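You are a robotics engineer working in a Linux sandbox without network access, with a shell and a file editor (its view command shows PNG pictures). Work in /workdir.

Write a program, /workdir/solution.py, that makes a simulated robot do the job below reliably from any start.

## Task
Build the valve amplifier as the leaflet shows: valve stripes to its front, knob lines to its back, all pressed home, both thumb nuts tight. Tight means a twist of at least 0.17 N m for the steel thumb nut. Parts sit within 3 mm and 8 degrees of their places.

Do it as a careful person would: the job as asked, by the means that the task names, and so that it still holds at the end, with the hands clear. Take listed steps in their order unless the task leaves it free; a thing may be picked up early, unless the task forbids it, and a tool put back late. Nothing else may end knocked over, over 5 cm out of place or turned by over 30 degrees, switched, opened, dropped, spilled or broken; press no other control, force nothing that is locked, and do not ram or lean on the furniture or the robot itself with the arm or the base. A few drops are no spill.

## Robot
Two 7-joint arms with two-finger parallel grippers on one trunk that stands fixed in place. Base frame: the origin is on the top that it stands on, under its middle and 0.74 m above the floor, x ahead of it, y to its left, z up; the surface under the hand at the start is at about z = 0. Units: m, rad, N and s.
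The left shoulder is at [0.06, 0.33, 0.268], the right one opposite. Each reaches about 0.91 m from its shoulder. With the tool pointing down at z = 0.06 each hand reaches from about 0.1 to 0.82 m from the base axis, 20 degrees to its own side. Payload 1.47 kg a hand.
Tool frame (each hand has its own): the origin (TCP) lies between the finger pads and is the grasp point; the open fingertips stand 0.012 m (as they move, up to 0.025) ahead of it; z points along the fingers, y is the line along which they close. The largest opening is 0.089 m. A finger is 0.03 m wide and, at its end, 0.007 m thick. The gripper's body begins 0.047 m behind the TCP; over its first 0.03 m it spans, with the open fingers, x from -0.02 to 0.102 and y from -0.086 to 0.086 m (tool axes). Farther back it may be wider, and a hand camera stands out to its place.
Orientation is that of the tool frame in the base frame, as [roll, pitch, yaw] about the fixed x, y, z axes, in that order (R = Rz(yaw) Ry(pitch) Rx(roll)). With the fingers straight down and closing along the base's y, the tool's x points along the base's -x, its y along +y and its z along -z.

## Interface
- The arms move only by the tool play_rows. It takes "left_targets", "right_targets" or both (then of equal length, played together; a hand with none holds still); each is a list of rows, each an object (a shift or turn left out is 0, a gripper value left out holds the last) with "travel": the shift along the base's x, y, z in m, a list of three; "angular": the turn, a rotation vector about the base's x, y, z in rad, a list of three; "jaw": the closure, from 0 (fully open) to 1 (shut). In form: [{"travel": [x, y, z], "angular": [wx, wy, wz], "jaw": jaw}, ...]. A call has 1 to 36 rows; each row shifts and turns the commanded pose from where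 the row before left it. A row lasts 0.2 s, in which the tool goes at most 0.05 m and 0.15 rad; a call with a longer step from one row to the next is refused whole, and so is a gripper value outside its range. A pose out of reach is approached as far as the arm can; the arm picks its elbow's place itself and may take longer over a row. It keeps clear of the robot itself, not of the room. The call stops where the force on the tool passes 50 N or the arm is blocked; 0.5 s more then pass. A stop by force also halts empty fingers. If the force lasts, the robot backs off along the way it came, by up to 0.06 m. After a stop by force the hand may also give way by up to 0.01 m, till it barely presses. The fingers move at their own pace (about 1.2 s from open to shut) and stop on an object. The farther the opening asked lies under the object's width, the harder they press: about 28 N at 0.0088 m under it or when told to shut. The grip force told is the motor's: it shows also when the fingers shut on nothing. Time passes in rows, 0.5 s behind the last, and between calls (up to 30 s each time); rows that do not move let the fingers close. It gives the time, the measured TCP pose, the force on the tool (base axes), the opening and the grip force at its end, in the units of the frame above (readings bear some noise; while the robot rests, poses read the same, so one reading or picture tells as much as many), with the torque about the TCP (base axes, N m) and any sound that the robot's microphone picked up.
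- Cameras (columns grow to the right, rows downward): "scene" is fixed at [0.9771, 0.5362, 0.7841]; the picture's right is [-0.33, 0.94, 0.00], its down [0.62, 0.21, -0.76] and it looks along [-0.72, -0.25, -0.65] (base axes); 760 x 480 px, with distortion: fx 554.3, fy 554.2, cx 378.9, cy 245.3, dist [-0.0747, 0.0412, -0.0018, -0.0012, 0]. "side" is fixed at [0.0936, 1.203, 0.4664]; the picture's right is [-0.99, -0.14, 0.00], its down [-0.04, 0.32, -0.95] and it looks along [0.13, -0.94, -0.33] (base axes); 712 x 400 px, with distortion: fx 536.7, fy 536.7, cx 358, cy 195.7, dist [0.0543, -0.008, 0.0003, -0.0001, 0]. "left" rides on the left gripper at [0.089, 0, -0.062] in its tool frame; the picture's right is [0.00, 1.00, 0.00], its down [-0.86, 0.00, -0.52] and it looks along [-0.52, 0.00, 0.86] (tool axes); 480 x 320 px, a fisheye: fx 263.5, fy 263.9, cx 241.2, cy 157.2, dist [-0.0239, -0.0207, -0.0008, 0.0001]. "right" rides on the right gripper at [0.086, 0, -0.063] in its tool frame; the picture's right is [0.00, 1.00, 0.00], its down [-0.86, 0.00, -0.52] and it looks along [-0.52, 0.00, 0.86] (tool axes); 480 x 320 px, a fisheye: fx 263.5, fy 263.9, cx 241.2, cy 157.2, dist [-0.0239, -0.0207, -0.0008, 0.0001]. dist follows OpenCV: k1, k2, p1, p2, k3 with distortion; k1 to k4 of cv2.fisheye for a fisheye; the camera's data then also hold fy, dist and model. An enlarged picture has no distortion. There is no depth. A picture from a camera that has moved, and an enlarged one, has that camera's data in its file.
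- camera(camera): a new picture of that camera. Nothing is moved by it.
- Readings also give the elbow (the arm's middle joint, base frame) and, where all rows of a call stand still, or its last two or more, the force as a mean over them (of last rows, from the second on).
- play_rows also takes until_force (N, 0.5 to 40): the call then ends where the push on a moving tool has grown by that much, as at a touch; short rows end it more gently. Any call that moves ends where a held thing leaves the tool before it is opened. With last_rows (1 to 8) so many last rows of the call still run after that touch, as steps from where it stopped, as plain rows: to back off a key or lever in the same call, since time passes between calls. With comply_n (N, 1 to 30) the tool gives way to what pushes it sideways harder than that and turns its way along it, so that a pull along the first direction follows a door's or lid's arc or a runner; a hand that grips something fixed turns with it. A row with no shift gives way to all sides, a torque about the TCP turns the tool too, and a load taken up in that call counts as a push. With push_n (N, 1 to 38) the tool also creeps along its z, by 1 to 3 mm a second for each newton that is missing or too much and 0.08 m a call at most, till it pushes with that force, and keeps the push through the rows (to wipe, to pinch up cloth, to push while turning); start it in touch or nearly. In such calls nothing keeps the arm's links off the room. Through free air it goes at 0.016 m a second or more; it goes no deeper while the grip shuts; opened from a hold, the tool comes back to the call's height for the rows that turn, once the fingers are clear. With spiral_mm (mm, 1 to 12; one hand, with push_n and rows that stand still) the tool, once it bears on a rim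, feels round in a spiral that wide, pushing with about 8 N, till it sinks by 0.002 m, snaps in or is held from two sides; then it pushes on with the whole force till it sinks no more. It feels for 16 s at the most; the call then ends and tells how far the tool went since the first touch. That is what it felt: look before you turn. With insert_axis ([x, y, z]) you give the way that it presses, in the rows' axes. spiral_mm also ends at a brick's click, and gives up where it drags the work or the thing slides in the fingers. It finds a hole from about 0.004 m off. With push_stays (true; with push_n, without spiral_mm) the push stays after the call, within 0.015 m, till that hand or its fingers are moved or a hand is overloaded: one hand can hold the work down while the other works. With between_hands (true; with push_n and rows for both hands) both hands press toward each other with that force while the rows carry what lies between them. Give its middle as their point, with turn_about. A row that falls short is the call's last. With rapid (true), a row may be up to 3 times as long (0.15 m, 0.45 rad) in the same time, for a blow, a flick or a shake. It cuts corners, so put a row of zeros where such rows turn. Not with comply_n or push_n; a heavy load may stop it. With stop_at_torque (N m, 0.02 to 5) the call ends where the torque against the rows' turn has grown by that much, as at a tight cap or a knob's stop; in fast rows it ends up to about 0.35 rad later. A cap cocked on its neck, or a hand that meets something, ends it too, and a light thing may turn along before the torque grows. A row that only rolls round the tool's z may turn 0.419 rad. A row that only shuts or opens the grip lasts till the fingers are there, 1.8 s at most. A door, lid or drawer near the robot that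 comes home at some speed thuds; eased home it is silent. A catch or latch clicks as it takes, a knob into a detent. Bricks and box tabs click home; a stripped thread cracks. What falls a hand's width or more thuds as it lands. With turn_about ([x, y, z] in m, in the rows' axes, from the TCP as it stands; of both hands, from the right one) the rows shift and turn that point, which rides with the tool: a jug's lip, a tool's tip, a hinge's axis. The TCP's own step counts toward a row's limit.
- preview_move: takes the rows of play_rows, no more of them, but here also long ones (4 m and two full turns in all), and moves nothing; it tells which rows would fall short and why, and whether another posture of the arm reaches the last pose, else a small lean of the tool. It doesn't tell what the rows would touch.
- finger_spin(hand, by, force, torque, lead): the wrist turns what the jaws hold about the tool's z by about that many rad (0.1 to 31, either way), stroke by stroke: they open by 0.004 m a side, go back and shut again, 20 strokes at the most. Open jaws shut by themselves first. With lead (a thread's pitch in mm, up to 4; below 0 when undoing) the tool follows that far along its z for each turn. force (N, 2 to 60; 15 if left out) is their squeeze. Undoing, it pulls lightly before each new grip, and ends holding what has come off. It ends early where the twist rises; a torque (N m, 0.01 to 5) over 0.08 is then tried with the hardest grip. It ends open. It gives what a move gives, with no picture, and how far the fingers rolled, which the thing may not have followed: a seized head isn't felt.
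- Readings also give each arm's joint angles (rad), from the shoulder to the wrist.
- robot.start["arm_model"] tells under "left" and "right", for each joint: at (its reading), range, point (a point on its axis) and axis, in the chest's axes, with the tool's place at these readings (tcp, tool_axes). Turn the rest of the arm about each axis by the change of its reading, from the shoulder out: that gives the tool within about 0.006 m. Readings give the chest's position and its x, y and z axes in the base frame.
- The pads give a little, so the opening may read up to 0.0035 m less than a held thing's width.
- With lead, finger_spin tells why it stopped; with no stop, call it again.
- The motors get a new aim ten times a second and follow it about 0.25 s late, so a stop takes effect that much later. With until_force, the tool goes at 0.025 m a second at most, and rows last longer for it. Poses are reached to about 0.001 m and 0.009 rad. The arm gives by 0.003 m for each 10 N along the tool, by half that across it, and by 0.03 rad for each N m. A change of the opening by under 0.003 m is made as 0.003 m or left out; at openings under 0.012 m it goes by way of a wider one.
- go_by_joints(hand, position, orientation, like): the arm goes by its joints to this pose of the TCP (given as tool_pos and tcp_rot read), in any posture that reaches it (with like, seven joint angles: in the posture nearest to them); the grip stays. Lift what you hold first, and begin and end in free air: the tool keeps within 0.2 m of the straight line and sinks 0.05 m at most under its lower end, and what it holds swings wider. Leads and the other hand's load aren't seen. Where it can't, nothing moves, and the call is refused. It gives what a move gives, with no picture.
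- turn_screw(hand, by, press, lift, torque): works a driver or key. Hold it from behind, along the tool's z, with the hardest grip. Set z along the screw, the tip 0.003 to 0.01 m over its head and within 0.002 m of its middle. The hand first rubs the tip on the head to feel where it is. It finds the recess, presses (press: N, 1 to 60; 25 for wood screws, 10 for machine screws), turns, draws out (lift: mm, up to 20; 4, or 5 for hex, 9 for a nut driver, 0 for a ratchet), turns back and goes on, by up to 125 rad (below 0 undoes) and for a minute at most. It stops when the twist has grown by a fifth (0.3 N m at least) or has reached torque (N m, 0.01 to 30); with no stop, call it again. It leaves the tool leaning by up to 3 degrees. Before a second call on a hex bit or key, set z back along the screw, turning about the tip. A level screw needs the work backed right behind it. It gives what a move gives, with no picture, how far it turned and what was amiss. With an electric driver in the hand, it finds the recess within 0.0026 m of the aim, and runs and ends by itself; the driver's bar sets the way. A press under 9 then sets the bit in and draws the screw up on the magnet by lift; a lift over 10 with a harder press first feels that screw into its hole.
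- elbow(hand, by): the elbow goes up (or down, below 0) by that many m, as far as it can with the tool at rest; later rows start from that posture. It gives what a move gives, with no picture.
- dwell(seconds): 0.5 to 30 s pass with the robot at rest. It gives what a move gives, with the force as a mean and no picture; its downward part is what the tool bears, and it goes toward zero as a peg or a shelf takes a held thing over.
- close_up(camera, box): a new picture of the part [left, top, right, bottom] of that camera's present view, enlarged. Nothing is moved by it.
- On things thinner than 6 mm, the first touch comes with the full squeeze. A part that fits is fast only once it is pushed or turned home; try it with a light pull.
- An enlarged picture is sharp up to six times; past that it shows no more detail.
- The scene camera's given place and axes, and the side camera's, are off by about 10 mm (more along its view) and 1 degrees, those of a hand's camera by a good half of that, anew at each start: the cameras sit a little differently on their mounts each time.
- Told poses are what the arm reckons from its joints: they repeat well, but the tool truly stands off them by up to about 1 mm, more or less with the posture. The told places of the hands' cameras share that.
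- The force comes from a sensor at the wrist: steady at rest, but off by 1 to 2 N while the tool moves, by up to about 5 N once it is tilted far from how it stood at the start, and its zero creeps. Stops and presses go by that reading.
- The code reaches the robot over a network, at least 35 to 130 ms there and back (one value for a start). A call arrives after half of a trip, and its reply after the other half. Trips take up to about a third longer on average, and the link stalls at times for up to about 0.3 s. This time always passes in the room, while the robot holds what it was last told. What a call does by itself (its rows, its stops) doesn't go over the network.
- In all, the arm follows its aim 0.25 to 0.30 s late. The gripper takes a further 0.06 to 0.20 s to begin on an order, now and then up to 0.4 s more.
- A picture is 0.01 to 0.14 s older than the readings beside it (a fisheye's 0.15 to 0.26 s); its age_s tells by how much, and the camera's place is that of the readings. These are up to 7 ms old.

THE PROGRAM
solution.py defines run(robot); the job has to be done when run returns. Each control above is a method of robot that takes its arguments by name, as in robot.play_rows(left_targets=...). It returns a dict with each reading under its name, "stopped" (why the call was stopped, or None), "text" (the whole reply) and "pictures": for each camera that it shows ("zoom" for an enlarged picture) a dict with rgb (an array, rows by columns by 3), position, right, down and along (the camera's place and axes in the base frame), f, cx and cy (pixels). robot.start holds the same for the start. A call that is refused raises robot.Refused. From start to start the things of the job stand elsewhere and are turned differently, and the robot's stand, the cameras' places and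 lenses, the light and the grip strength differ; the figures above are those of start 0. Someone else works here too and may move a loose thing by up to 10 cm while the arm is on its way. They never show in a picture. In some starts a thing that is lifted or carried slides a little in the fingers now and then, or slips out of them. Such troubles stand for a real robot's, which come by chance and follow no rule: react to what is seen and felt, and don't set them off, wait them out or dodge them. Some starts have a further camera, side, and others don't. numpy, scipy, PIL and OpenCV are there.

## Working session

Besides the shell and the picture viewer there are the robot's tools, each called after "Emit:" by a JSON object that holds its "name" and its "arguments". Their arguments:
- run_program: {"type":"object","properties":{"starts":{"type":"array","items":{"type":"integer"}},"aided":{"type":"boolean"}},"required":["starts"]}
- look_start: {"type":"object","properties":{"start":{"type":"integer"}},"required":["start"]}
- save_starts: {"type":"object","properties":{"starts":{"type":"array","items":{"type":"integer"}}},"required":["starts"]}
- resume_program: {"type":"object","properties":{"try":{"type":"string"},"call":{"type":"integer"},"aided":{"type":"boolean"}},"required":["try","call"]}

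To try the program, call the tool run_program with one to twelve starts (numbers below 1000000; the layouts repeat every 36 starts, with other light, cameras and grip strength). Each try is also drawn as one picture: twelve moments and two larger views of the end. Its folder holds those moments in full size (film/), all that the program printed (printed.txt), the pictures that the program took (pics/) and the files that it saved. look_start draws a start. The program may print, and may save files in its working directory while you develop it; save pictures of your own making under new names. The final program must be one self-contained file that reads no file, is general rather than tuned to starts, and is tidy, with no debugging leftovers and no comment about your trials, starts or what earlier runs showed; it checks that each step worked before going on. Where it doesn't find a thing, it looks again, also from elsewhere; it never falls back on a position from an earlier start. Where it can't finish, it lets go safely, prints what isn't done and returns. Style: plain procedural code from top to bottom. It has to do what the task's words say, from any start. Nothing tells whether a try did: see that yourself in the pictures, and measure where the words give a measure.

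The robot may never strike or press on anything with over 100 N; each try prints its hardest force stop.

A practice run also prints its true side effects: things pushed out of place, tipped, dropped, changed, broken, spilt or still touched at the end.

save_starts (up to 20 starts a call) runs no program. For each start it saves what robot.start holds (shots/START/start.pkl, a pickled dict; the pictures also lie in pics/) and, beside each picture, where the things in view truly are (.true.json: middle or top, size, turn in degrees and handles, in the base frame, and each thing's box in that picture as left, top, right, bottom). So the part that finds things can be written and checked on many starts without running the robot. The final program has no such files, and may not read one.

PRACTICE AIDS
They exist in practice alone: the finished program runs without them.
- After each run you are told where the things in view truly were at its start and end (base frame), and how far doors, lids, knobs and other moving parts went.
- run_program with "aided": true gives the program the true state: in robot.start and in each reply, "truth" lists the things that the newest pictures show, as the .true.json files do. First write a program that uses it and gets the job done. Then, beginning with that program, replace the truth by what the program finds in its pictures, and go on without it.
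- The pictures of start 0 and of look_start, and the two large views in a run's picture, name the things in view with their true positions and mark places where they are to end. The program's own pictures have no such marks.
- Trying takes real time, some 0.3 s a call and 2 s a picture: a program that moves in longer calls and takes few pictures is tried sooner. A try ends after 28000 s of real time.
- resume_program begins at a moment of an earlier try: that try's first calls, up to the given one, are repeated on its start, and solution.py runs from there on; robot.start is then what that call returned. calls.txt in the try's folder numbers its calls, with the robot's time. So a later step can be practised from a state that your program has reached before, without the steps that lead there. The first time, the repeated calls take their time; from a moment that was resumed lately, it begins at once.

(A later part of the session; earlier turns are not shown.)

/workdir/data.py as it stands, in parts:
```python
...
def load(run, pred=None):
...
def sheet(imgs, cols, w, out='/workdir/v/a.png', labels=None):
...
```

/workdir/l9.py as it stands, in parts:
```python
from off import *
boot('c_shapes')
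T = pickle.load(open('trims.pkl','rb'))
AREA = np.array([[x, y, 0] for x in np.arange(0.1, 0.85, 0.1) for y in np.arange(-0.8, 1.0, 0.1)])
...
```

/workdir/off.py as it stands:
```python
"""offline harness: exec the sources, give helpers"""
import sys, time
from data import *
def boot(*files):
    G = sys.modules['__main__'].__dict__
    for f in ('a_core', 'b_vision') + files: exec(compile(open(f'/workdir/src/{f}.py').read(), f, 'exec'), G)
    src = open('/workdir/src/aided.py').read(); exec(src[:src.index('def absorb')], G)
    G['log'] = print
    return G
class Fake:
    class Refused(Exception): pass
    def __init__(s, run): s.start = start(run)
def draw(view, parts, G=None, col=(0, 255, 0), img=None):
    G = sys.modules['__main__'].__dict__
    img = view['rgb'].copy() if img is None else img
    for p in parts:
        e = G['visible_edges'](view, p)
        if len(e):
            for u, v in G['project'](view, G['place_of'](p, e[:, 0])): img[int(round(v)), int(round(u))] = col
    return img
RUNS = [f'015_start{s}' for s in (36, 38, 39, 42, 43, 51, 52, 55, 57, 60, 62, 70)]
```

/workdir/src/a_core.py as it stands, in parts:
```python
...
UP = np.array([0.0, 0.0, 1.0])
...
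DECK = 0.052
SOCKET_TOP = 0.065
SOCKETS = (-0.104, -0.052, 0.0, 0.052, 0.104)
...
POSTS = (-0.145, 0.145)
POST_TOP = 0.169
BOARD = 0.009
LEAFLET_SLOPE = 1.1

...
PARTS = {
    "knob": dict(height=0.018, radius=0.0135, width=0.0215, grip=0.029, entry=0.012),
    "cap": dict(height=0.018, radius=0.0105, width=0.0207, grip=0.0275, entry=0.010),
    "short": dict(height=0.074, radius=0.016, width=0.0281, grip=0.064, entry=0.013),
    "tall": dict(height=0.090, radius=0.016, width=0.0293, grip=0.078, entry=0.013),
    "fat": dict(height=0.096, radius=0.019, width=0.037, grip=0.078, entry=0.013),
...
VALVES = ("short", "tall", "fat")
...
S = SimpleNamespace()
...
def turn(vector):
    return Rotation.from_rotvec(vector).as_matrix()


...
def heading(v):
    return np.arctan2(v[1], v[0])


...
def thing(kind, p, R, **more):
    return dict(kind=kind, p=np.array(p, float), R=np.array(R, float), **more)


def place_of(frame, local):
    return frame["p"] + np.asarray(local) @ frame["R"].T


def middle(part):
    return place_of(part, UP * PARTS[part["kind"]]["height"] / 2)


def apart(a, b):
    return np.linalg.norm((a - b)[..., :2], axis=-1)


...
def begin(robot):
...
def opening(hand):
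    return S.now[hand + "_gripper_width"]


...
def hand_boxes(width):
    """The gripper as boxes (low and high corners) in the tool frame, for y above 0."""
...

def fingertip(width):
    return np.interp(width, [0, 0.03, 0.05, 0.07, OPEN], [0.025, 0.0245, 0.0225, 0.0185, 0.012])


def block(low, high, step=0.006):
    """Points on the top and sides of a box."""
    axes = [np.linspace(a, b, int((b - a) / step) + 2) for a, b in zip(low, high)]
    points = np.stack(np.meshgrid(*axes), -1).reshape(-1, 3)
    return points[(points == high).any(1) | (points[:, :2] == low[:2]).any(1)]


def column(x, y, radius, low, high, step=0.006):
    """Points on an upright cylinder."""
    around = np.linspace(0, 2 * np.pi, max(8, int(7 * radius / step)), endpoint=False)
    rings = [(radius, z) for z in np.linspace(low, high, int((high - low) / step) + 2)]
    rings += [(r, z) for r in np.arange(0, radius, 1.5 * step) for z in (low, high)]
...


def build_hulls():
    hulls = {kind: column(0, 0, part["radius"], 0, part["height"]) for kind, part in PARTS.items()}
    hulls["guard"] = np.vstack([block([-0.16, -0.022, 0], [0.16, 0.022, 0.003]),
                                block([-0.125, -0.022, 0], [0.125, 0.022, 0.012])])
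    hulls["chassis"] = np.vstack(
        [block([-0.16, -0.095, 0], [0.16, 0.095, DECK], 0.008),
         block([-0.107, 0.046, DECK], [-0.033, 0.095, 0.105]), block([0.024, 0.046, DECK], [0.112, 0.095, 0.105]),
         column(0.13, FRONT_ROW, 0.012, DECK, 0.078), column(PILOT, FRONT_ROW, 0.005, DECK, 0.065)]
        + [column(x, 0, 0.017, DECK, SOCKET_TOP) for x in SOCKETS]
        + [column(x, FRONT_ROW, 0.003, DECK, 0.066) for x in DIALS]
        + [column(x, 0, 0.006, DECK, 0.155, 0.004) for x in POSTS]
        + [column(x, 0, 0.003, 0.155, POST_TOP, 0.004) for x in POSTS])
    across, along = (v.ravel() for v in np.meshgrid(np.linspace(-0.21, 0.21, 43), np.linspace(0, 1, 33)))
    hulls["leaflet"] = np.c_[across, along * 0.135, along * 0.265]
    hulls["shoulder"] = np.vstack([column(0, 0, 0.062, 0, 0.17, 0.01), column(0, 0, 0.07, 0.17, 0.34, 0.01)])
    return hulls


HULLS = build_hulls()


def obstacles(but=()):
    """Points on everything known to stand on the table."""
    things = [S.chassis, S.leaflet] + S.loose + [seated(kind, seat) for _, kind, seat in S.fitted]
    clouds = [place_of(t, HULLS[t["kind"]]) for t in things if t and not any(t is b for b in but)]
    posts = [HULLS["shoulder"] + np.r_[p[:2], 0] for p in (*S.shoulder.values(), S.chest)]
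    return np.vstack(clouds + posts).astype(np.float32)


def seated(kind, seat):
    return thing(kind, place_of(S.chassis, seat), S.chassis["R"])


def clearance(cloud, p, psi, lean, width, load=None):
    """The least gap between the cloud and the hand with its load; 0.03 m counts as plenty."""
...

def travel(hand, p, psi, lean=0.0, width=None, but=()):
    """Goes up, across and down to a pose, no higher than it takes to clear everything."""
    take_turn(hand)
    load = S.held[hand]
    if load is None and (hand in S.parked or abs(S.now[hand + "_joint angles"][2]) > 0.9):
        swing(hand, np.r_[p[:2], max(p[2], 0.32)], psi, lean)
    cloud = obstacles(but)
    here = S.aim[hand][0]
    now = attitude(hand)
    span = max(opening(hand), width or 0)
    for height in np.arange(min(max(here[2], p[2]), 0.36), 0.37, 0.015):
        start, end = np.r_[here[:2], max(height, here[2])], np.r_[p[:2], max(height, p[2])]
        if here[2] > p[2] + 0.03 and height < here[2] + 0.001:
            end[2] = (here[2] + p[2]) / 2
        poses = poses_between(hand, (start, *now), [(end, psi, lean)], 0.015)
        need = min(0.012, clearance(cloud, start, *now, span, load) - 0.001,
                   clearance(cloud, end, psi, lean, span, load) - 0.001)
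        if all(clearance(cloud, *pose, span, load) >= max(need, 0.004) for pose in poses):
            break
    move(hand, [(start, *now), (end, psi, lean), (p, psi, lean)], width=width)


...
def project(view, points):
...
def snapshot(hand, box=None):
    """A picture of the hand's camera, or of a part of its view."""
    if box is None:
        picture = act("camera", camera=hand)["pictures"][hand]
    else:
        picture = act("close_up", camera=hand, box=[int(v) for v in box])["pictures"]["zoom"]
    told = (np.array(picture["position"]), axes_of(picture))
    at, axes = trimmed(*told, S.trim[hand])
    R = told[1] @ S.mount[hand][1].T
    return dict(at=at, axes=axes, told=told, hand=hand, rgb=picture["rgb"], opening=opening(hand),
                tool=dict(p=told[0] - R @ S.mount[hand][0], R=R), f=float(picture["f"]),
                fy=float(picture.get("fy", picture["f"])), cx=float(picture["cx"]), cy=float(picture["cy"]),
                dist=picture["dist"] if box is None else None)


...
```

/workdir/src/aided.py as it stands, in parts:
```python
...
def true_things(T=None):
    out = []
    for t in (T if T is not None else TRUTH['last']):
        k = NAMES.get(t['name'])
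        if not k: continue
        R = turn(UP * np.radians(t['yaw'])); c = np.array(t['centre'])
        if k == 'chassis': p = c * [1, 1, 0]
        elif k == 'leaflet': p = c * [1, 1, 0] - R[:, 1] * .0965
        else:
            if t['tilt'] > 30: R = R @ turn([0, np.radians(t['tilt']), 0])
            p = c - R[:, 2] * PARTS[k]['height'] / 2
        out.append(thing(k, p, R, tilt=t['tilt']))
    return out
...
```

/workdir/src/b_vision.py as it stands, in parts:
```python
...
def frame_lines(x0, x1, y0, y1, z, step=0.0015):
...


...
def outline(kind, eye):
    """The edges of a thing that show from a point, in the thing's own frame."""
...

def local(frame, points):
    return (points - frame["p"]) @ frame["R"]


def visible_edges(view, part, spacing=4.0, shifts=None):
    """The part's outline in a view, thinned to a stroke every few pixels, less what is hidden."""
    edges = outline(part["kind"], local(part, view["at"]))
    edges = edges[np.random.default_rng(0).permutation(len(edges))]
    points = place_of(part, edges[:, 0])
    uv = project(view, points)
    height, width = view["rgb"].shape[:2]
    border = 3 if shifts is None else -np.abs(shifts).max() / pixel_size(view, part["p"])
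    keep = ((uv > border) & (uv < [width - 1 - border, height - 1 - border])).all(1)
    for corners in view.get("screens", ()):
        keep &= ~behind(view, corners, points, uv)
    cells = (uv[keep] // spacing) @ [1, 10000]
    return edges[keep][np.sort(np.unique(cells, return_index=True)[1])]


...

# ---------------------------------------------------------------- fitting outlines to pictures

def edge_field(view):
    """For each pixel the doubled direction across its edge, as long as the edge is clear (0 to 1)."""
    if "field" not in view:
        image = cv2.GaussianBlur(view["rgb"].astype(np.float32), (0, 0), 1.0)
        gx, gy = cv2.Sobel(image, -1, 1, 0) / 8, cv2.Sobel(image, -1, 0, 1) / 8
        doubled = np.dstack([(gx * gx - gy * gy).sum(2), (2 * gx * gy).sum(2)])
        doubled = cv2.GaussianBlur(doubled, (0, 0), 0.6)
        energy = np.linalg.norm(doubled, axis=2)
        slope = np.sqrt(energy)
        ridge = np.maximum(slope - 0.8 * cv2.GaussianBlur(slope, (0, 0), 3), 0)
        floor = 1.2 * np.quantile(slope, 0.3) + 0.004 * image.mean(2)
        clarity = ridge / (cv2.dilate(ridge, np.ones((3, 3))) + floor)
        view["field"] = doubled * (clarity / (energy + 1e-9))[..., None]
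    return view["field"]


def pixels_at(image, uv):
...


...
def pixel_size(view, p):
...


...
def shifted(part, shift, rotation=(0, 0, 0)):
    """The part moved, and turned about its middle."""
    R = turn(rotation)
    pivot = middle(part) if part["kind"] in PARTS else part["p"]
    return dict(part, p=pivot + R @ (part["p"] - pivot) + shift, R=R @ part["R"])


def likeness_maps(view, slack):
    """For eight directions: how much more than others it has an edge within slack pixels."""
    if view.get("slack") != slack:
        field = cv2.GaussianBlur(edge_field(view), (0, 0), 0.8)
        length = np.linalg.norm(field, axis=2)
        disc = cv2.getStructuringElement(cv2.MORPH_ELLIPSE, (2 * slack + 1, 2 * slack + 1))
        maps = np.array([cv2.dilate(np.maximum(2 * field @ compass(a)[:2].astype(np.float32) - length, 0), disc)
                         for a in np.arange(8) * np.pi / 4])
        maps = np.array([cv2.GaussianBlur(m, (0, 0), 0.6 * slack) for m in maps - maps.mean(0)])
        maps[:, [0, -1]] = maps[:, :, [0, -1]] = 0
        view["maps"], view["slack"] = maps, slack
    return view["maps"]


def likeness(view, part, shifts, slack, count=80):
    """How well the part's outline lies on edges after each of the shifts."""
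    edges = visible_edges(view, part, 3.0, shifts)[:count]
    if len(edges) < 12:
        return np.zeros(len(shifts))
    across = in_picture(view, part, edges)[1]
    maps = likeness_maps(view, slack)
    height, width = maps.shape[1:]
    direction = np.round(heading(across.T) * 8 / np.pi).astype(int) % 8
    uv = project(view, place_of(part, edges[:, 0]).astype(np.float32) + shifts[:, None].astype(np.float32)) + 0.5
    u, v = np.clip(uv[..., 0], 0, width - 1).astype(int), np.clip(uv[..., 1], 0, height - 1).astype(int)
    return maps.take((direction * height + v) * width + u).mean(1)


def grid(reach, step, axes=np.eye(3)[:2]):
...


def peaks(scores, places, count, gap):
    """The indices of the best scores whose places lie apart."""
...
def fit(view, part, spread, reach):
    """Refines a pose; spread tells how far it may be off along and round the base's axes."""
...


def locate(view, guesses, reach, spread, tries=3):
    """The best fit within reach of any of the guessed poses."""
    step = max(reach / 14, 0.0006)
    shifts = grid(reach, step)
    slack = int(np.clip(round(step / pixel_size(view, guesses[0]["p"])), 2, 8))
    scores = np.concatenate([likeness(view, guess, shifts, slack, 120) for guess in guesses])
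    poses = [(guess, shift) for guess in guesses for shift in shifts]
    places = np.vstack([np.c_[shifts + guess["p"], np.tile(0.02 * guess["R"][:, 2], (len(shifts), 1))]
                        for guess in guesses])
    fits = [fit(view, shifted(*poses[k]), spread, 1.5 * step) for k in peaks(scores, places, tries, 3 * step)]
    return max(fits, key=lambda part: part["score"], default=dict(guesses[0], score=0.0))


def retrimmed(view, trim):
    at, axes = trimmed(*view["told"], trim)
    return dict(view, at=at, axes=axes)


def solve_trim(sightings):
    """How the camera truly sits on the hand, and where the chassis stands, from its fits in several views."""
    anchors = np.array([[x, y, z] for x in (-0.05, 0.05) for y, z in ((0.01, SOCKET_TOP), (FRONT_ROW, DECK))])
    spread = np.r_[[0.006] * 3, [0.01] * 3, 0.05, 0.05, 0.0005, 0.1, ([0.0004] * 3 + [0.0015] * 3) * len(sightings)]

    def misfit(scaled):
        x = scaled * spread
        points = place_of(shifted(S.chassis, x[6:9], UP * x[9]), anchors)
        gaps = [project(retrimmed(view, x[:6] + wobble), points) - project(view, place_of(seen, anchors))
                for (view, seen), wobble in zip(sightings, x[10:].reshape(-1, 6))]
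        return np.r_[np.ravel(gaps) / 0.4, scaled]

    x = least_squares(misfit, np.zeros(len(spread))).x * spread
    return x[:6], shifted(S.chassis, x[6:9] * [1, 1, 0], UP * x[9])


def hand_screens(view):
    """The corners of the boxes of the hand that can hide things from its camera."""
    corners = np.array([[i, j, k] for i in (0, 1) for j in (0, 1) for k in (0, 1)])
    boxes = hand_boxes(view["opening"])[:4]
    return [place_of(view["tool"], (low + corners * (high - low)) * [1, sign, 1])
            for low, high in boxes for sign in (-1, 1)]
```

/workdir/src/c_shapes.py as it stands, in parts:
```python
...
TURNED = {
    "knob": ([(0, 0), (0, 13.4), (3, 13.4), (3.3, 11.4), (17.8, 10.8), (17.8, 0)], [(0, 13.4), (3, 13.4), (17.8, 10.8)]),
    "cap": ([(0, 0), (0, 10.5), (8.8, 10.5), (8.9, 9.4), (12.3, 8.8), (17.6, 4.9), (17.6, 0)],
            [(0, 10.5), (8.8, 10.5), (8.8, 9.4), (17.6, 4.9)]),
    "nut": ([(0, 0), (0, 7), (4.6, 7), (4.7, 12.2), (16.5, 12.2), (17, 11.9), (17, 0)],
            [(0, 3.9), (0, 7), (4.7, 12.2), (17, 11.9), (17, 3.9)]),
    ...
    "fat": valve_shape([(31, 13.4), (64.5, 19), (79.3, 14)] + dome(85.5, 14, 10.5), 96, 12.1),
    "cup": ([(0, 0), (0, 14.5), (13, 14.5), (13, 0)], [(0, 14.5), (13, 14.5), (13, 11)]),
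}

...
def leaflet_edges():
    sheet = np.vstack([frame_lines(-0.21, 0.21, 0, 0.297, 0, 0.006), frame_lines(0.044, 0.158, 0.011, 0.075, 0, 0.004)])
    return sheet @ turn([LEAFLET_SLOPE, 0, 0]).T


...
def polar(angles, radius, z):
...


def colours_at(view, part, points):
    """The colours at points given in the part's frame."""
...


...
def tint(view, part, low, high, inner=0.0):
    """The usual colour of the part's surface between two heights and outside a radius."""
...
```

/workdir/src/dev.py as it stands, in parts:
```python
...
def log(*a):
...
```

```bash
cd /workdir; python3 - <<'EOF'
import re
s=open('src/b_vision.py').read()
a=s.index('def visible_edges'); b=s.index('# ---------------------------------------------------------------- fitting outlines')
s=s[:a]+'''def in_frame(view, points, border=3):
    uv = project(view, points)
    return ((uv > border) & (uv < np.array(view["rgb"].shape[1::-1]) - 1 - border)).all(-1)


def hidden(view, points):
    """Which points lie behind the view's screens, each a frame with boxes in it."""
    mask = np.zeros(len(points), bool)
    for frame, boxes in view["screens"]:
        start = local(frame, points)
        ray = local(frame, view["at"]) - start + 1e-9
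        for low, high in boxes:
            a, b = (low - start) / ray, (high - start) / ray
            mask |= np.maximum(np.minimum(a, b).max(1), 0) < np.minimum(np.maximum(a, b).min(1), 1)
    return mask


def screened(view, but=None):
    """The view with the known things as screens that hide what lies behind them."""
    near = [t for t in known_things() if t is not but
            and (t["kind"] not in TURNED or in_frame(view, middle(t), -0.06 / pixel_size(view, t["p"])))]
    return dict(view, screens=view["screens"] + [(t, BOXES[t["kind"]]) for t in near])


def thinned(view, part, spacing):
    """The part's outline with a stroke every few pixels, in no order."""
    edges = outline(part["kind"], local(part, view["at"]))
    edges = edges[np.random.default_rng(0).permutation(len(edges))]
    cells = (project(view, place_of(part, edges[:, 0])) // spacing) @ [1, 10000]
    return edges[np.sort(np.unique(cells, return_index=True)[1])]


def visible_edges(view, part):
    edges = thinned(view, part, 4.0)
    edges = edges[in_frame(view, place_of(part, edges[:, 0]))]
    return edges[~hidden(view, place_of(part, edges[:, 0]))]


'''+s[b:]
s=s.replace('''    if "field" not in view:
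''','''    cache = view["cache"]
    if "field" not in cache:
''').replace('view["field"]','cache["field"]')
s=s.replace('''    if view.get("slack") != slack:
''','''    cache = view["cache"]
    if slack not in cache:
''').replace('''        view["maps"], view["slack"] = maps, slack
    return view["maps"]''','''        cache[slack] = maps
    return cache[slack]''')
s=s.replace('''def likeness(view, part, shifts, slack, count=80):
    """How well the part's outline lies on edges after each of the shifts."""
    edges = visible_edges(view, part, 3.0, shifts)[:count]
''','''def likeness(view, part, edges, shifts, slack):
    """How well these strokes of the part's outline lie on edges after each of the shifts."""
''')
a=s.index('def locate'); b=s.index('def retrimmed')
s=s[:a]+'''def locate(view, guesses, reach, spread, tries=3, axes=np.eye(3)[:2]):
    """The best fit within reach, along two axes, of any of the guessed poses."""
    step = max(reach / 12, 0.0006)
    shifts = grid(reach, step, axes)
    slack = int(np.clip(round(step / pixel_size(view, guesses[0]["p"])), 2, 8))
    scores = np.concatenate([likeness(view, guess, visible_edges(view, guess)[:120], shifts, slack) for guess in guesses])
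    poses = [(guess, shift) for guess in guesses for shift in shifts]
    places = np.vstack([np.c_[shifts + guess["p"], np.tile(0.02 * guess["R"].ravel(), (len(shifts), 1))]
                        for guess in guesses])
    fits = [fit(view, shifted(*poses[k]), spread, 1.5 * step) for k in peaks(scores, places, tries, 3 * step)]
    return max(fits, key=lambda part: part["score"], default=dict(guesses[0], score=0.0))


'''+s[b:]
s=s[:s.index('def hand_screens')].rstrip()+'\n'
s=s.replace('''def solve_trim(sightings):''','''def solve_trim(sightings, centre):''').replace("[[x, y, z] for x in (-0.05, 0.05)","[[centre + x, y, z] for x in (-0.05, 0.05)")
s=s.replace('''    pivot = middle(part) if part["kind"] in PARTS else part["p"]
''','''    pivot = middle(part)
''')
s=s.replace('''def local(frame, points):
    return (points - frame["p"]) @ frame["R"]


''','')
open('src/b_vision.py','w').write(s)

s=open('src/a_core.py').read()
s=s.replace('''def middle(part):
    return place_of(part, UP * PARTS[part["kind"]]["height"] / 2)
''','''def local(frame, points):
    return (points - frame["p"]) @ frame["R"]


def middle(part):
    return place_of(part, UP * PARTS[part["kind"]]["height"] / 2) if part["kind"] in PARTS else part["p"]
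''')
s=s.replace('''    across, along = (v.ravel() for v in np.meshgrid(np.linspace(-0.21, 0.21, 43), np.linspace(0, 1, 33)))
    hulls["leaflet"] = np.c_[across, along * 0.135, along * 0.265]
''','''    hulls["leaflet"] = block([-0.21, 0, -0.001], [0.21, 0.297, 0], 0.01)
''')
s=s.replace('''HULLS = build_hulls()


def obstacles(but=()):
    """Points on everything known to stand on the table."""
    things = [S.chassis, S.leaflet] + S.loose + [seated(kind, seat) for _, kind, seat in S.fitted]
    clouds = [place_of(t, HULLS[t["kind"]]) for t in things if t and not any(t is b for b in but)]
''','''HULLS = build_hulls()
BOXES = {kind: np.array([[HULLS[kind].min(0), HULLS[kind].max(0)]]) * [0.9, 0.9, 1] for kind in PARTS}
BOXES["guard"] = np.array([[[-0.16, -0.022, 0], [0.16, 0.022, 0.002]]])
BOXES["leaflet"] = np.array([[[-0.21, 0, -0.006], [0.21, 0.297, -0.002]]])
BOXES["chassis"] = np.array([[[-0.159, -0.094, 0], [0.159, 0.094, 0.049]]] + [list(box) for box in TRANSFORMERS]
                            + [[[x - 0.006, -0.006, DECK], [x + 0.006, 0.006, 0.154]] for x in POSTS])


def known_things():
    return [t for t in (S.chassis, S.leaflet) if t] + S.loose + [seated(kind, seat) for _, kind, seat in S.fitted]


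def obstacles(but=None):
    """Points on everything known to stand on the table."""
    clouds = [place_of(t, HULLS[t["kind"]]) for t in known_things() if t is not but]
''')
s=s.replace('''         block([-0.107, 0.046, DECK], [-0.033, 0.095, 0.105]), block([0.024, 0.046, DECK], [0.112, 0.095, 0.105]),
''','').replace('''        + [column(x, 0, 0.017, DECK, SOCKET_TOP)''','''        + [block(*box) for box in TRANSFORMERS]
        + [column(x, 0, 0.017, DECK, SOCKET_TOP)''')
s=s.replace("POST_TOP = 0.169\n","POST_TOP = 0.169\nTRANSFORMERS = (((-0.107, 0.046, DECK), (-0.033, 0.095, 0.105)), ((0.024, 0.046, DECK), (0.112, 0.095, 0.105)))\n")
s=s.replace("width=None, but=()):","width=None, but=None):")
s=s.replace('''    return dict(at=at, axes=axes, told=told, hand=hand, rgb=picture["rgb"], opening=opening(hand),
                tool=dict(p=told[0] - R @ S.mount[hand][0], R=R), f=float(picture["f"]),
''','''    frame = dict(p=told[0] - R @ S.mount[hand][0], R=R)
    return dict(at=at, axes=axes, told=told, hand=hand, rgb=picture["rgb"], cache={}, tool=frame,
                screens=[(frame, finger_boxes(opening(hand)))], f=float(picture["f"]),
''')
s=s.replace('''def fingertip(width):''','''def finger_boxes(width):
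    boxes = hand_boxes(width)[:4]
    return np.vstack([boxes, np.sort(boxes * [1, -1, 1], axis=1)])


def fingertip(width):''')
open('src/a_core.py','w').write(s)
s=open('src/c_shapes.py').read()
s=s.replace('''    sheet = np.vstack([frame_lines(-0.21, 0.21, 0, 0.297, 0, 0.006), frame_lines(0.044, 0.158, 0.011, 0.075, 0, 0.004)])
    return sheet @ turn([LEAFLET_SLOPE, 0, 0]).T
''','''    """Its border and the dark plan in its corner."""
    return np.vstack([frame_lines(-0.21, 0.21, 0, 0.297, 0, 0.006), frame_lines(0.044, 0.158, 0.011, 0.075, 0, 0.004)])
''')
s=s.replace('''    "cup": ([(0, 0), (0, 14.5), (13, 14.5), (13, 0)], [(0, 14.5), (13, 14.5), (13, 11)]),\n''','')
open('src/c_shapes.py','w').write(s)
s=open('off.py').read()
s=s.replace("RUNS =",'''def prep(v, T=None):
    G = sys.modules['__main__'].__dict__
    v['cache'] = {}
    if 'opening' in v: v['screens'] = [(v['tool'], G['finger_boxes'](v['opening']))]
    return G['retrimmed'](v, T[v['run'], v['hand']]) if T else v
RUNS =''')
open('off.py','w').write(s)
s=open('src/aided.py').read()
s=s.replace("elif k == 'leaflet': p = c * [1, 1, 0] - R[:, 1] * .0965","elif k == 'leaflet': p = c * [1, 1, 0] - R[:, 1] * .0965; R = R @ turn([1.1, 0, 0])")
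open('src/aided.py','w').write(s)
EOF
cat > src/d_find.py <<'EOF'


# ---------------------------------------------------------------- finding things

# How far the axis of a part that has toppled leans when it has come to rest, in degrees.
TOPPLED = {"knob": (100, 180), "cap": (90, 125), "nut": (49, 90, 180), "shield": (90,), "guard": (),
           "short": (92,), "tall": (92,), "fat": (85,)}
RIVALS = (VALVES, ("knob", "cap", "nut"), ("shield",), ("guard",))
CONVINCING = 0.32


def is_upright(part):
    return (abs(part["R"][2, 2]) if part["kind"] == "shield" else part["R"][2, 2]) > 0.97


def rested(kind, R, level):
    """A part turned like this that rests at this level, its middle over the origin."""
    part = thing(kind, [0, 0, 0], R)
    return dict(part, p=level * UP - middle(part) * [1, 1, 0] - UP * (HULLS[kind] @ R[2]).min())


def toppled_poses(kind, level, step):
    return [rested(kind, turn(UP * yaw) @ turn([0, np.radians(tilt), 0]), level) for tilt in TOPPLED[kind]
            for yaw in np.radians(np.arange(0, 1 if tilt == 180 else 180 if kind == "shield" else 360, step))]


def open_places(view, level, step, band=1.0):
    """The places over the table at this level that the view shows, in square patches."""
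    places = grid(0.42, step) + np.r_[view["at"][:2], level]
    places = places[(places[:, 0] > 0.04) & (abs(places[:, 1] - view["at"][1]) < band)]
    places = places[in_frame(view, places + 0.01 * UP, 12)]
    places = places[~hidden(view, places + 0.01 * UP)] * [1, 1, 0]
    patch = places[:, :2] // 0.13 @ [1, 100]
    return [places[patch == k] for k in np.unique(patch)]


def best_places(view, shapes, patches, slack, count, gap):
    """The poses of the shapes, anywhere in the patches, that the view bears out best."""
    scores, which = [], []
    for places in patches:
        centre = places.mean(0)
        moved = [shifted(shape, centre) for shape in shapes]
        table = np.array([likeness(view, m, thinned(view, m, 3.0)[:60], places - centre, slack) for m in moved])
        scores.append(table.max(0))
        which.append(table.argmax(0))
    if not patches:
        return []
    scores, which, places = np.concatenate(scores), np.concatenate(which), np.vstack(patches)
    return [dict(shifted(shapes[which[k]], places[k]), score=scores[k]) for k in peaks(scores, places, count, gap)]


def find_large(views, kind, level=0.0):
    """Sightings of the chassis, the leaflet or the guard in wide pictures, the likeliest first."""
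    slope = turn([LEAFLET_SLOPE * (kind == "leaflet"), 0, 0])
    shapes = [thing(kind, level * UP, turn(UP * yaw) @ slope)
              for yaw in np.radians(np.arange(0, 180 if kind == "guard" else 360, 5))]
    found = []
    for view in (screened(view) for view in views if view["dist"] is not None):
        found += [(guess, view) for guess in best_places(view, shapes, open_places(view, level, 0.008, 0.13), 3, 4, 0.03)]
    found.sort(key=lambda pair: -pair[0]["score"])
    fits = []
    for guess, view in found[:8]:
        guesses = [shifted(guess, 0, UP * yaw) for yaw in (-0.04, 0, 0.04) + (np.pi,) * (kind == "chassis")]
        fits.append(locate(view, guesses, 0.016, [0.004, 0.004, 0.004, 0.01, 0.01, 0.03], 2))
    return sorted(fits, key=lambda t: -t["score"])


def looks_right(view, part):
    """Whether the colours are those of the part's kind."""
    kind, height = part["kind"], PARTS[part["kind"]]["height"]
    around = polar(np.linspace(0, 2 * np.pi, 24), 0.034, 0.0) + middle(part) * [1, 1, 0] + UP * min(part["p"][2], 0.06)
    ground = np.median(pixels_at(view["rgb"], project(view, around[:, None]))) + 2.0
    light = max(ground, np.median(view["rgb"][::8, ::8]))
    if kind == "cap":
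        red, green, _ = tint(view, part, 0.01, height)
        return green < 0.5 * red
    if kind == "knob":
        red, green, blue = tint(view, part, 0.0, height, 0.003)
        return green > 0.75 * red and 0.5 * red < blue < 0.9 * red and green > 0.7 * ground
    if kind == "nut" and is_upright(part):
        red, green, blue = tint(view, part, height - 0.0002, height, 0.005)
        return blue > 0.6 * red and green > 0.4 * ground
    if kind in VALVES:
        red, green, _ = tint(view, part, height - 0.009, height)
        return 0.7 * red < green < 0.8 * light
    return True


def candidates(views, kinds, toppled, level):
    """Where the enlarged pictures seem to show parts of these kinds, the likeliest first."""
    found = []
    for view in (screened(view) for view in views if view["dist"] is None):
        patches = open_places(view, level, 0.003)
        for kind in kinds:
            shapes = toppled_poses(kind, level, 20) if toppled else [rested(kind, np.eye(3), level)]
            for guess in best_places(view, shapes, patches, 3, 6, 0.012):
                whole = in_frame(view, place_of(guess, HULLS[kind]), 0).mean() > 0.9
                if whole and guess["score"] > 0.1 and looks_right(view, guess) and not is_taken(guess):
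                    part = fit(view, guess, [0.003, 0.003, 0.005, 0.15 * toppled, 0.15 * toppled, 0.15 * toppled], 0.002)
                    found.append(dict(part, score=part["score"] + guess["score"]))
        view["cache"].clear()
    return sorted(found, key=lambda t: -t["score"])


def is_taken(part):
    """Whether a known part is in that place already."""
    def spine(t):
        along = np.linspace(-0.15, 0.15, 30)[:, None] * [1, 0, 0] if t["kind"] == "guard" else 0
        return place_of(t, along + np.linspace(0.2, 0.8, 30)[:, None] * UP * PARTS[t["kind"]]["height"])
    return any(np.linalg.norm(spine(t)[:, None] - spine(part), axis=2).min() < 0.014
               for t in known_things() if t["kind"] in PARTS)
EOF
cat > l13.py <<'EOF'
from off import *
boot('c_shapes','d_find')
T = pickle.load(open('trims.pkl','rb'))
for run in RUNS:
    begin(Fake(run))
    V=[prep(v) for v in load(run, lambda d: d['tag']=='survey' and d['time']<40)]
    TT=[]
    for v in V:
        for t in true_things(v['truth']):
            if not any(np.linalg.norm(t['p']-o['p'])<.003 for o in TT): TT.append(t)
    def rep(kind,F):
        t=[t for t in TT if t['kind']==kind]
        if not t: print(kind,'no truth',F[0]['p'].round(3),round(F[0]['score'],2)); return
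        t=t[0]; m=np.pi if kind=='guard' else 2*np.pi
        e=[(round(float(np.linalg.norm(f['p']-t['p']))*1000),round(float(np.degrees((heading(f['R'][:,0])-heading(t['R'][:,0])+m/2)%m-m/2))),round(f['score'],2)) for f in F]
        print('  ',kind,'%.1fs'%(time.time()-t0),e[:2],'false',[x[2] for x in e if x[0]>25 or abs(x[1])>6][:2])
    print(run,len(V))
    t0=time.time(); F=find_large(V,'chassis'); rep('chassis',F); S.chassis=T[run,'chassis']
    V=[retrimmed(v,T[run,v['hand']]) for v in V]
    t0=time.time(); F=find_large(V,'leaflet'); rep('leaflet',F); S.leaflet=F[0]
    t0=time.time(); F=find_large(V,'guard',.02); rep('guard',F)
EOF
python3 l13.py
```

```text
015_start36 15
   chassis 6.9s [(8, 0, 0.46), (8, -180, 0.42)] false [0.42, 0.36]
   leaflet 4.2s [(8, 1, 0.79), (8, 0, 0.78)] false [0.46, 0.45]
   guard 2.2s [(3, 0, 0.62), (54, 0, 0.48)] false [0.48, 0.42]
015_start38 15
   chassis 6.7s [(7, 0, 0.46), (7, 0, 0.46)] false [0.13, 0.13]
   leaflet 4.6s [(9, 0, 0.76), (9, 1, 0.74)] false [0.47, 0.42]
   guard 2.4s [(3, 0, 0.66), (875, 89, 0.44)] false [0.44, 0.43]
015_start39 15
   chassis 7.2s [(8, -1, 0.48), (432, -25, 0.15)] false [0.15, 0.13]
   leaflet 4.6s [(6, 1, 0.79), (7, 0, 0.78)] false [0.32, 0.32]
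   guard 2.5s [(3, 0, 0.65), (52, 0, 0.52)] false [0.52, 0.45]
015_start42 15
   chassis 6.8s [(7, -1, 0.47), (9, 180, 0.44)] false [0.44, 0.33]
   leaflet 4.6s [(9, -1, 0.78), (7, 0, 0.77)] false [0.38, 0.37]
   guard 2.4s [(3, 0, 0.61), (884, -89, 0.42)] false [0.42, 0.41]
015_start43 15
   chassis 6.9s [(6, 0, 0.46), (5, 0, 0.45)] false [0.33, 0.3]
   leaflet 4.5s [(9, 0, 0.78), (8, 1, 0.76)] false [0.44, 0.4]
   guard 2.3s [(3, 0, 0.63), (53, 0, 0.5)] false [0.5, 0.42]
015_start51 21
   chassis 9.5s [(107, 0, 0.3), (538, 6, 0.13)] false [0.3, 0.13]
   leaflet 6.2s [(7, 0, 0.76), (10, -3, 0.6)] false [0.41, 0.41]
   guard 3.5s [(2, 0, 0.63), (2, 0, 0.61)] false [0.5, 0.49]
015_start52 15
   chassis 6.7s [(2, 0, 0.48), (4, 1, 0.47)] false [0.31, 0.13]
   leaflet 4.4s [(9, 0, 0.78), (7, 0, 0.75)] false [0.43, 0.43]
   guard 2.3s [(2, 1, 0.67), (53, 1, 0.52)] false [0.52, 0.46]
015_start55 15
   chassis 6.7s [(6, 0, 0.43), (9, 0, 0.4)] false [0.26, 0.12]
   leaflet 4.4s [(9, 0, 0.78), (9, 0, 0.76)] false [0.43, 0.38]
   guard 2.4s [(4, 0, 0.62), (106, 1, 0.4)] false [0.4, 0.4]
015_start57 15
   chassis 6.8s [(2, 0, 0.45), (2, 180, 0.43)] false [0.43, 0.31]
   leaflet 4.4s [(9, 0, 0.77), (8, 1, 0.73)] false [0.37, 0.37]
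   guard 2.3s [(4, 0, 0.67), (51, 0, 0.54)] false [0.54, 0.5]
015_start60 15
   chassis 6.8s [(8, -1, 0.43), (59, 179, 0.29)] false [0.29, 0.1]
   leaflet 4.5s [(10, 0, 0.75), (7, 0, 0.73)] false [0.48, 0.48]
   guard 2.4s [(5, 0, 0.63), (55, 0, 0.51)] false [0.51, 0.44]
015_start62 15
   chassis 6.8s [(6, 1, 0.44), (14, 0, 0.43)] false [0.29, 0.16]
   leaflet 4.2s [(10, 1, 0.76), (11, 0, 0.75)] false [0.43, 0.42]
   guard 2.2s [(4, 1, 0.62), (50, 1, 0.49)] false [0.49, 0.46]
015_start70 15
   chassis 6.7s [(6, 0, 0.45), (6, 0, 0.44)] false [0.3, 0.18]
   leaflet 4.5s [(9, -1, 0.72), (9, 0, 0.7)] false [0.44, 0.36]
   guard 2.3s [(3, 0, 0.59), (105, 0, 0.4)] false [0.4, 0.4]
```

```bash
cd /workdir; cat >> src/d_find.py <<'EOF'


def aliases(part):
    """The poses that look alike from afar, since the sockets and the guard's holes repeat."""
    return [shifted(part, x * part["R"][:, 0], UP * yaw) for x in SOCKETS
            for yaw in ((0, np.pi) if part["kind"] == "chassis" else (0,))]
EOF
cat > l14.py <<'EOF'
from off import *
boot('c_shapes','d_find')
T = pickle.load(open('trims.pkl','rb'))
for run in RUNS:
    begin(Fake(run))
    V=[prep(v) for v in load(run, lambda d: (d['tag']=='survey' or d['tag'][:2]==('near','chassis')) and d['time']<50)]
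    TT=[]
    for v in V:
        for t in true_things(v['truth']):
            if not any(np.linalg.norm(t['p']-o['p'])<.003 for o in TT): TT.append(t)
    print(run)
    for v in V:
        if v['tag']!='survey':
            sc=[locate(v,[g],.014,[.004,.004,.004,.01,.01,.03],1)['score'] for g in aliases(T[run,'chassis'])]; print('   alias',round(sc[4],2),np.sort(sc)[::-1][1:3].round(2),end='')
    V=[retrimmed(v,T[run,v['hand']]) for v in V if v['tag']=='survey']
    S.chassis=T[run,'chassis']; lf=[t for t in TT if t['kind']=='leaflet'][0]
    S.leaflet=max([locate(v,[lf],.016,[.004,.004,.004,.01,.01,.03],2) for v in V if v['dist'] is not None],key=lambda t:t['score']); print('  leaf',((S.leaflet['p']-lf['p'])*1000).round(1))
    S.loose=[t for t in TT if t['kind']=='guard']
    t0=time.time(); C=candidates(V,[k for k in PARTS if k!='guard'],False,.007); t1=time.time()-t0
    def walk(C):
        out=[]
        for c in C:
            if is_taken(c): continue
            o=min([t for t in TT if t['kind'] in PARTS],key=lambda t: apart(middle(t),middle(c)))
            if apart(middle(o),middle(c))<.015 and not any(o is l for l in S.loose): S.loose.append(o); out.append(f"{o['kind']}{'' if o['kind']==c['kind'] else '<'+c['kind']}{'' if o['tilt']<9 else '(T)'}:{c['score']:.2f}")
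            else: out.append(f"[x{c['kind']}:{c['score']:.2f}]")
            if len(S.loose)==14: break
        return out
    print('   %.0fs'%t1,' '.join(walk(C)[:22]))
    miss=[t for t in TT if t['kind'] in PARTS and not any(t is l for l in S.loose)]
    if miss:
        t0=time.time(); C=candidates(V,{t['kind'] for t in miss},True,.004); print('   MISSING',[(t['kind'],t['tilt']) for t in miss],'%.0fs'%(time.time()-t0),' '.join(walk(C)[:8]))
EOF
python3 l14.py 2>&1 | cut -c1-420
```

```text
015_start36
   alias 0.76 [0.66 0.63]   alias 0.75 [0.68 0.62]  leaf [ 0.4 -0.3  7.5]
   8s shield:1.00 shield:0.92 knob:0.91 knob:0.90 tall<short:0.89 nut:0.86 short:0.82 nut:0.81 knob:0.80 tall:0.80 short:0.79 fat<shield:0.77 cap:0.77
015_start38
   alias 0.75 [0.69 0.64]   alias 0.75 [0.7  0.63]  leaf [1.9 4.6 2. ]
   7s shield:0.99 knob:0.98 knob:0.92 tall<short:0.91 nut:0.91 nut:0.90 knob:0.86 short:0.85 short<tall:0.80 cap:0.78 tall:0.78 fat<shield:0.74 [xknob:0.65] [xnut:0.63] [xnut:0.57] [xnut:0.54] [xnut:0.53] [xknob:0.52] [xshort:0.52] [xknob:0.51] [xshield:0.50] [xknob:0.49]
   MISSING [('shield', 90)] 7s shield(T):0.70
015_start39
   alias 0.74 [0.69 0.64]   alias 0.76 [0.7  0.62]  leaf [ 2.  -4.7  9. ]
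   8s shield:1.02 shield:0.99 short:0.98 knob:0.90 tall<short:0.89 short:0.89 knob:0.88 knob:0.87 nut:0.84 fat<shield:0.82 nut:0.79 cap:0.71 tall<short:0.70
015_start42
   alias 0.73 [0.68 0.62]   alias 0.75 [0.69 0.64]  leaf [-0.6 -3.5 10.1]
   8s shield:0.94 nut:0.91 knob:0.91 tall:0.90 nut:0.89 short:0.88 knob:0.87 shield:0.87 cap:0.84 short<tall:0.79 knob:0.78 [xknob:0.75] tall:0.71 [xknob:0.71] fat<shield:0.69
015_start43
   alias 0.76 [0.69 0.63]   alias 0.74 [0.66 0.58]  leaf [7.9 2.5 0.5]
   8s tall:1.04 knob:1.00 nut:0.98 short:0.89 knob:0.89 knob:0.88 nut:0.87 shield:0.87 short<tall:0.83 fat<shield:0.79 tall:0.76 cap:0.70 [xknob:0.61] [xshort:0.57] [xnut:0.56] [xtall:0.53] [xknob:0.52] [xnut:0.52] [xnut:0.50] [xnut:0.50] [xknob:0.49] [xknob:0.49]
   MISSING [('shield', 90)] 7s [xshield:0.64] [xshield:0.59] [xshield:0.57] [xshield:0.55] [xshield:0.53] shield(T):0.51
015_start51
   alias 0.73 [0.64 0.64]  leaf [ 3.8 -2.3  7.4]
   11s short:0.96 knob:0.95 shield:0.91 shield:0.88 knob:0.88 knob:0.83 short:0.80 fat<shield:0.80 nut:0.78 nut:0.78 tall<short:0.77 cap:0.76 tall<short:0.68
015_start52
   alias 0.75 [0.67 0.61]   alias 0.76 [0.67 0.63]  leaf [ 1.3 -0.6  8.7]
   8s knob:0.97 shield:0.96 tall:0.95 shield:0.90 nut:0.90 nut:0.90 [xknob:0.84] knob<nut:0.84 cap:0.84 knob:0.83 [xknob:0.83] short:0.80 fat<shield:0.73 short:0.72 [xknob:0.69] [xknob:0.57] [xnut:0.51] [xknob:0.51] [xknob:0.49] [xtall:0.48] [xtall:0.48] [xshort:0.47]
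015_start55
   alias 0.7 [0.63 0.55]   alias 0.7 [0.66 0.58]  leaf [1.8 0.6 8.9]
   8s tall:1.00 shield:0.99 knob:0.91 knob:0.91 nut:0.89 shield:0.84 nut:0.82 knob:0.78 cap:0.77 short<tall:0.76 fat<shield:0.72 [xshield:0.71] tall:0.69 [xshield:0.67] [xshort:0.62] [xshort:0.61] [xnut:0.59] [xfat:0.59] [xnut:0.59] short:0.56
015_start57
   alias 0.74 [0.68 0.62]   alias 0.74 [0.68 0.61]  leaf [1.5 0.9 8.7]
   8s knob:0.99 tall:0.90 knob:0.87 knob<nut:0.85 nut:0.85 short:0.83 fat<shield:0.81 nut:0.79 short:0.78 cap:0.75 tall:0.72 [xknob:0.60] [xknob:0.58] [xknob:0.57] [xshort:0.56] [xnut:0.56] [xshort:0.55] [xtall:0.52] [xnut:0.52] [xnut:0.52] [xtall:0.51] [xshield:0.49]
   MISSING [('shield', 90), ('shield', 90)] 7s [xshield:0.71] [xshield:0.70] [xshield:0.69] [xshield:0.66] [xshield:0.64] [xshield:0.63] [xshield:0.63] [xshield:0.62]
015_start60
   alias 0.72 [0.65 0.61]   alias 0.72 [0.66 0.6 ]  leaf [ 3.4 -1.2 11.2]
   8s [xknob:1.15] shield:0.92 [xshort:0.89] knob:0.86 knob<nut:0.86 short:0.84 knob:0.84 nut:0.83 [xtall:0.82] shield:0.80 [xknob:0.78] tall:0.77 short:0.77 [xfat:0.77] [xknob:0.71] nut:0.71 fat<shield:0.70 cap:0.67 [xshield:0.65] [xnut:0.58] [xknob:0.57] [xnut:0.54]
015_start62
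   alias 0.72 [0.66 0.55]   alias 0.7 [0.64 0.56]  leaf [3.8 0.  9.6]
   8s shield:0.96 tall:0.93 nut:0.88 shield:0.86 knob:0.85 knob:0.83 knob:0.82 short:0.78 [xknob:0.77] nut:0.75 short<tall:0.74 fat<shield:0.73 tall:0.72 cap:0.70
015_start70
   alias 0.71 [0.64 0.59]   alias 0.69 [0.63 0.56]  leaf [ 1.5 -3.5 10.9]
   8s shield:0.95 knob:0.89 knob:0.87 short:0.87 knob:0.84 nut:0.83 tall:0.80 short<tall:0.77 nut:0.74 cap:0.72 tall:0.71 fat<shield:0.69 [xshort:0.54] [xnut:0.53] [xnut:0.52] [xtall:0.52] [xtall:0.50] [xknob:0.49] [xknob:0.48] [xknob:0.46] [xknob:0.46] [xshield:0.44]
   MISSING [('shield', 90)] 7s [xshield:0.69] [xshield:0.66] [xshield:0.64] [xshield:0.63] [xshield:0.60] [xshield:0.59] [xshield:0.57] [xshield:0.57]
```

```bash
cd /workdir; cat > l15.py <<'EOF'
from off import *
boot('c_shapes','d_find')
T = pickle.load(open('trims.pkl','rb'))
ims=[];L=[]
for run in ('015_start38','015_start43','015_start57','015_start70'):
    begin(Fake(run))
    V=[prep(v,T) for v in load(run, lambda d: (d['tag']=='survey' or d['tag'][:2]==('near','shield')) and d['time']<50)]
    TT=[]
    for v in V:
        for t in true_things(v['truth']):
            if not any(np.linalg.norm(t['p']-o['p'])<.003 for o in TT): TT.append(t)
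    S.chassis=T[run,'chassis']; S.leaflet=[t for t in TT if t['kind']=='leaflet'][0]; S.loose=[t for t in TT if t['kind'] in PARTS and t['tilt']<20]
    N=[v for v in V if v['tag']!='survey']; V=[v for v in V if v['tag']=='survey' and v['dist'] is None]
    C=candidates(V,['shield'],True,.004)
    def crop(c,V,lab,n=160):
        v=min(V,key=lambda v: np.linalg.norm(project(v,middle(c))-240)); uv=project(v,middle(c))
        ims.append(cv2.getRectSubPix(draw(v,[c]),(n,n),tuple(map(float,uv)))); L.append(lab)
    for c in C[:4]: crop(c,V,f"{c['score']:.2f} {middle(c).round(2)}")
    for t in [t for t in TT if t['kind']=='shield' and t['tilt']>20][-1:]:
        crop(t,V,'truth')
        v=min(N,key=lambda v: np.linalg.norm(project(v,middle(t))-240))
        G=[shifted(g,middle(t)*[1,1,0]) for g in toppled_poses('shield',0,20)]
        f=locate(v,G,.012,[.003,.003,.005,.15,.15,.15]); crop(f,[v],f"zoom {f['score']:.2f} {((middle(f)-middle(t))*1000).round(0)}",400)
sheet(ims,6,230,labels=L)
EOF
python3 l15.py
```

```text
(no output)
```

View /workdir/v/a.png

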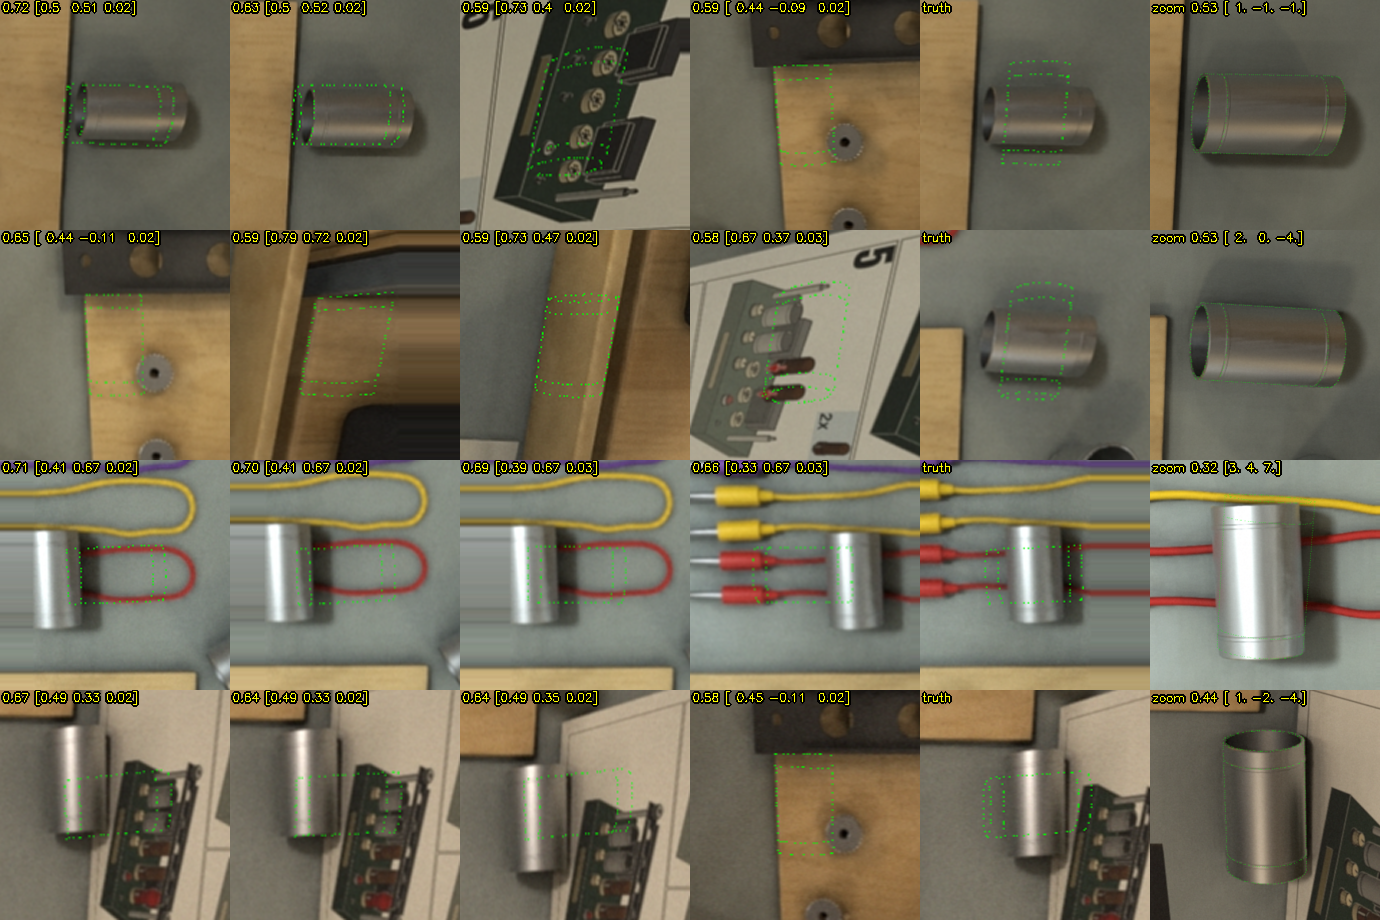

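```bash
cd /workdir; python3 - <<'EOF'
s=open('src/d_find.py').read()
s=s.replace('''RIVALS = (VALVES, ("knob", "cap", "nut"), ("shield",), ("guard",))''','''RIVALS = (VALVES + ("shield",), ("knob", "cap", "nut"), ("guard",))''')
s=s.replace('''def toppled_poses(kind, level, step):
''','''def toppled_poses(kind, level):
    step = 10 if PARTS[kind]["height"] > 0.03 else 30
''').replace("toppled_poses(kind, level, 20)","toppled_poses(kind, level)")
s=s.replace('''    kind, height = part["kind"], PARTS[part["kind"]]["height"]
''','''    kind = part["kind"]
    if kind == "chassis":
        keyway, rear, deck = (colours_at(view, part, np.array([[x, y, SOCKET_TOP] for x in SOCKETS])).mean(1)
                              for y in (-0.0135, 0.0135, 0.025))
        return (rear > 1.3 * deck).all() and np.median(keyway / (rear + 1)) < 0.85
    height = PARTS[kind]["height"]
''')
s=s.replace('''        return 0.7 * red < green < 0.8 * light
''','''        return 0.7 * red < green < 0.8 * light
    if kind == "shield" and not is_upright(part):
        angles = heading(local(part, view["at"])) + np.linspace(-0.9, 0.9, 13)
        colours = colours_at(view, part, polar(angles[:, None], 0.0193, np.linspace(0.012, 0.054, 10))) + 2
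        streaks = colours.mean(1)
        grey = np.log(colours.mean(2))
        return ((streaks[:, 1] > 0.7 * streaks[:, 0]).all() and np.median(streaks[:, 2] / streaks[:, 0]) > 0.62
                and grey.mean(1).std() > max(0.06, 1.3 * grey.std(1).mean()))
''')
s=s.replace("best_places(view, shapes, patches, 3, 6, 0.012)","best_places(view, shapes, patches, 3, 25 if toppled else 6, 0.008 if toppled else 0.012)")
s=s.replace("patches = open_places(view, level, 0.003)","patches = open_places(view, level, 0.004 if toppled else 0.003)")
open('src/d_find.py','w').write(s)
s=open('src/a_core.py').read()
s=s.replace("[[[-0.21, 0, -0.006], [0.21, 0.297, -0.002]]]","[[[-0.21, 0, -0.17], [0.21, 0.297, -0.003]]]")
open('src/a_core.py','w').write(s)
s=open('l15.py').read()
s=s.replace("toppled_poses('shield',0,20)","toppled_poses('shield',0)").replace("C=candidates(V,['shield'],True,.004)","t0=time.time(); C=candidates(V,['shield'],True,.004); print(time.time()-t0,len(C),[looks_right(v,g) for v in N[:0] for g in aliases(S.chassis)])").replace("C[:4]","(C*4)[:4]").replace("crop(t,V,'truth')","pass").replace("[-1:]:","[:2]*(1 if '57' in run else 2):")
open('l15.py','w').write(s)
EOF
python3 l15.py
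```

```text
8.397545576095581 14 []
8.47999906539917 4 []
8.871148109436035 5 []
8.229569911956787 4 []
```

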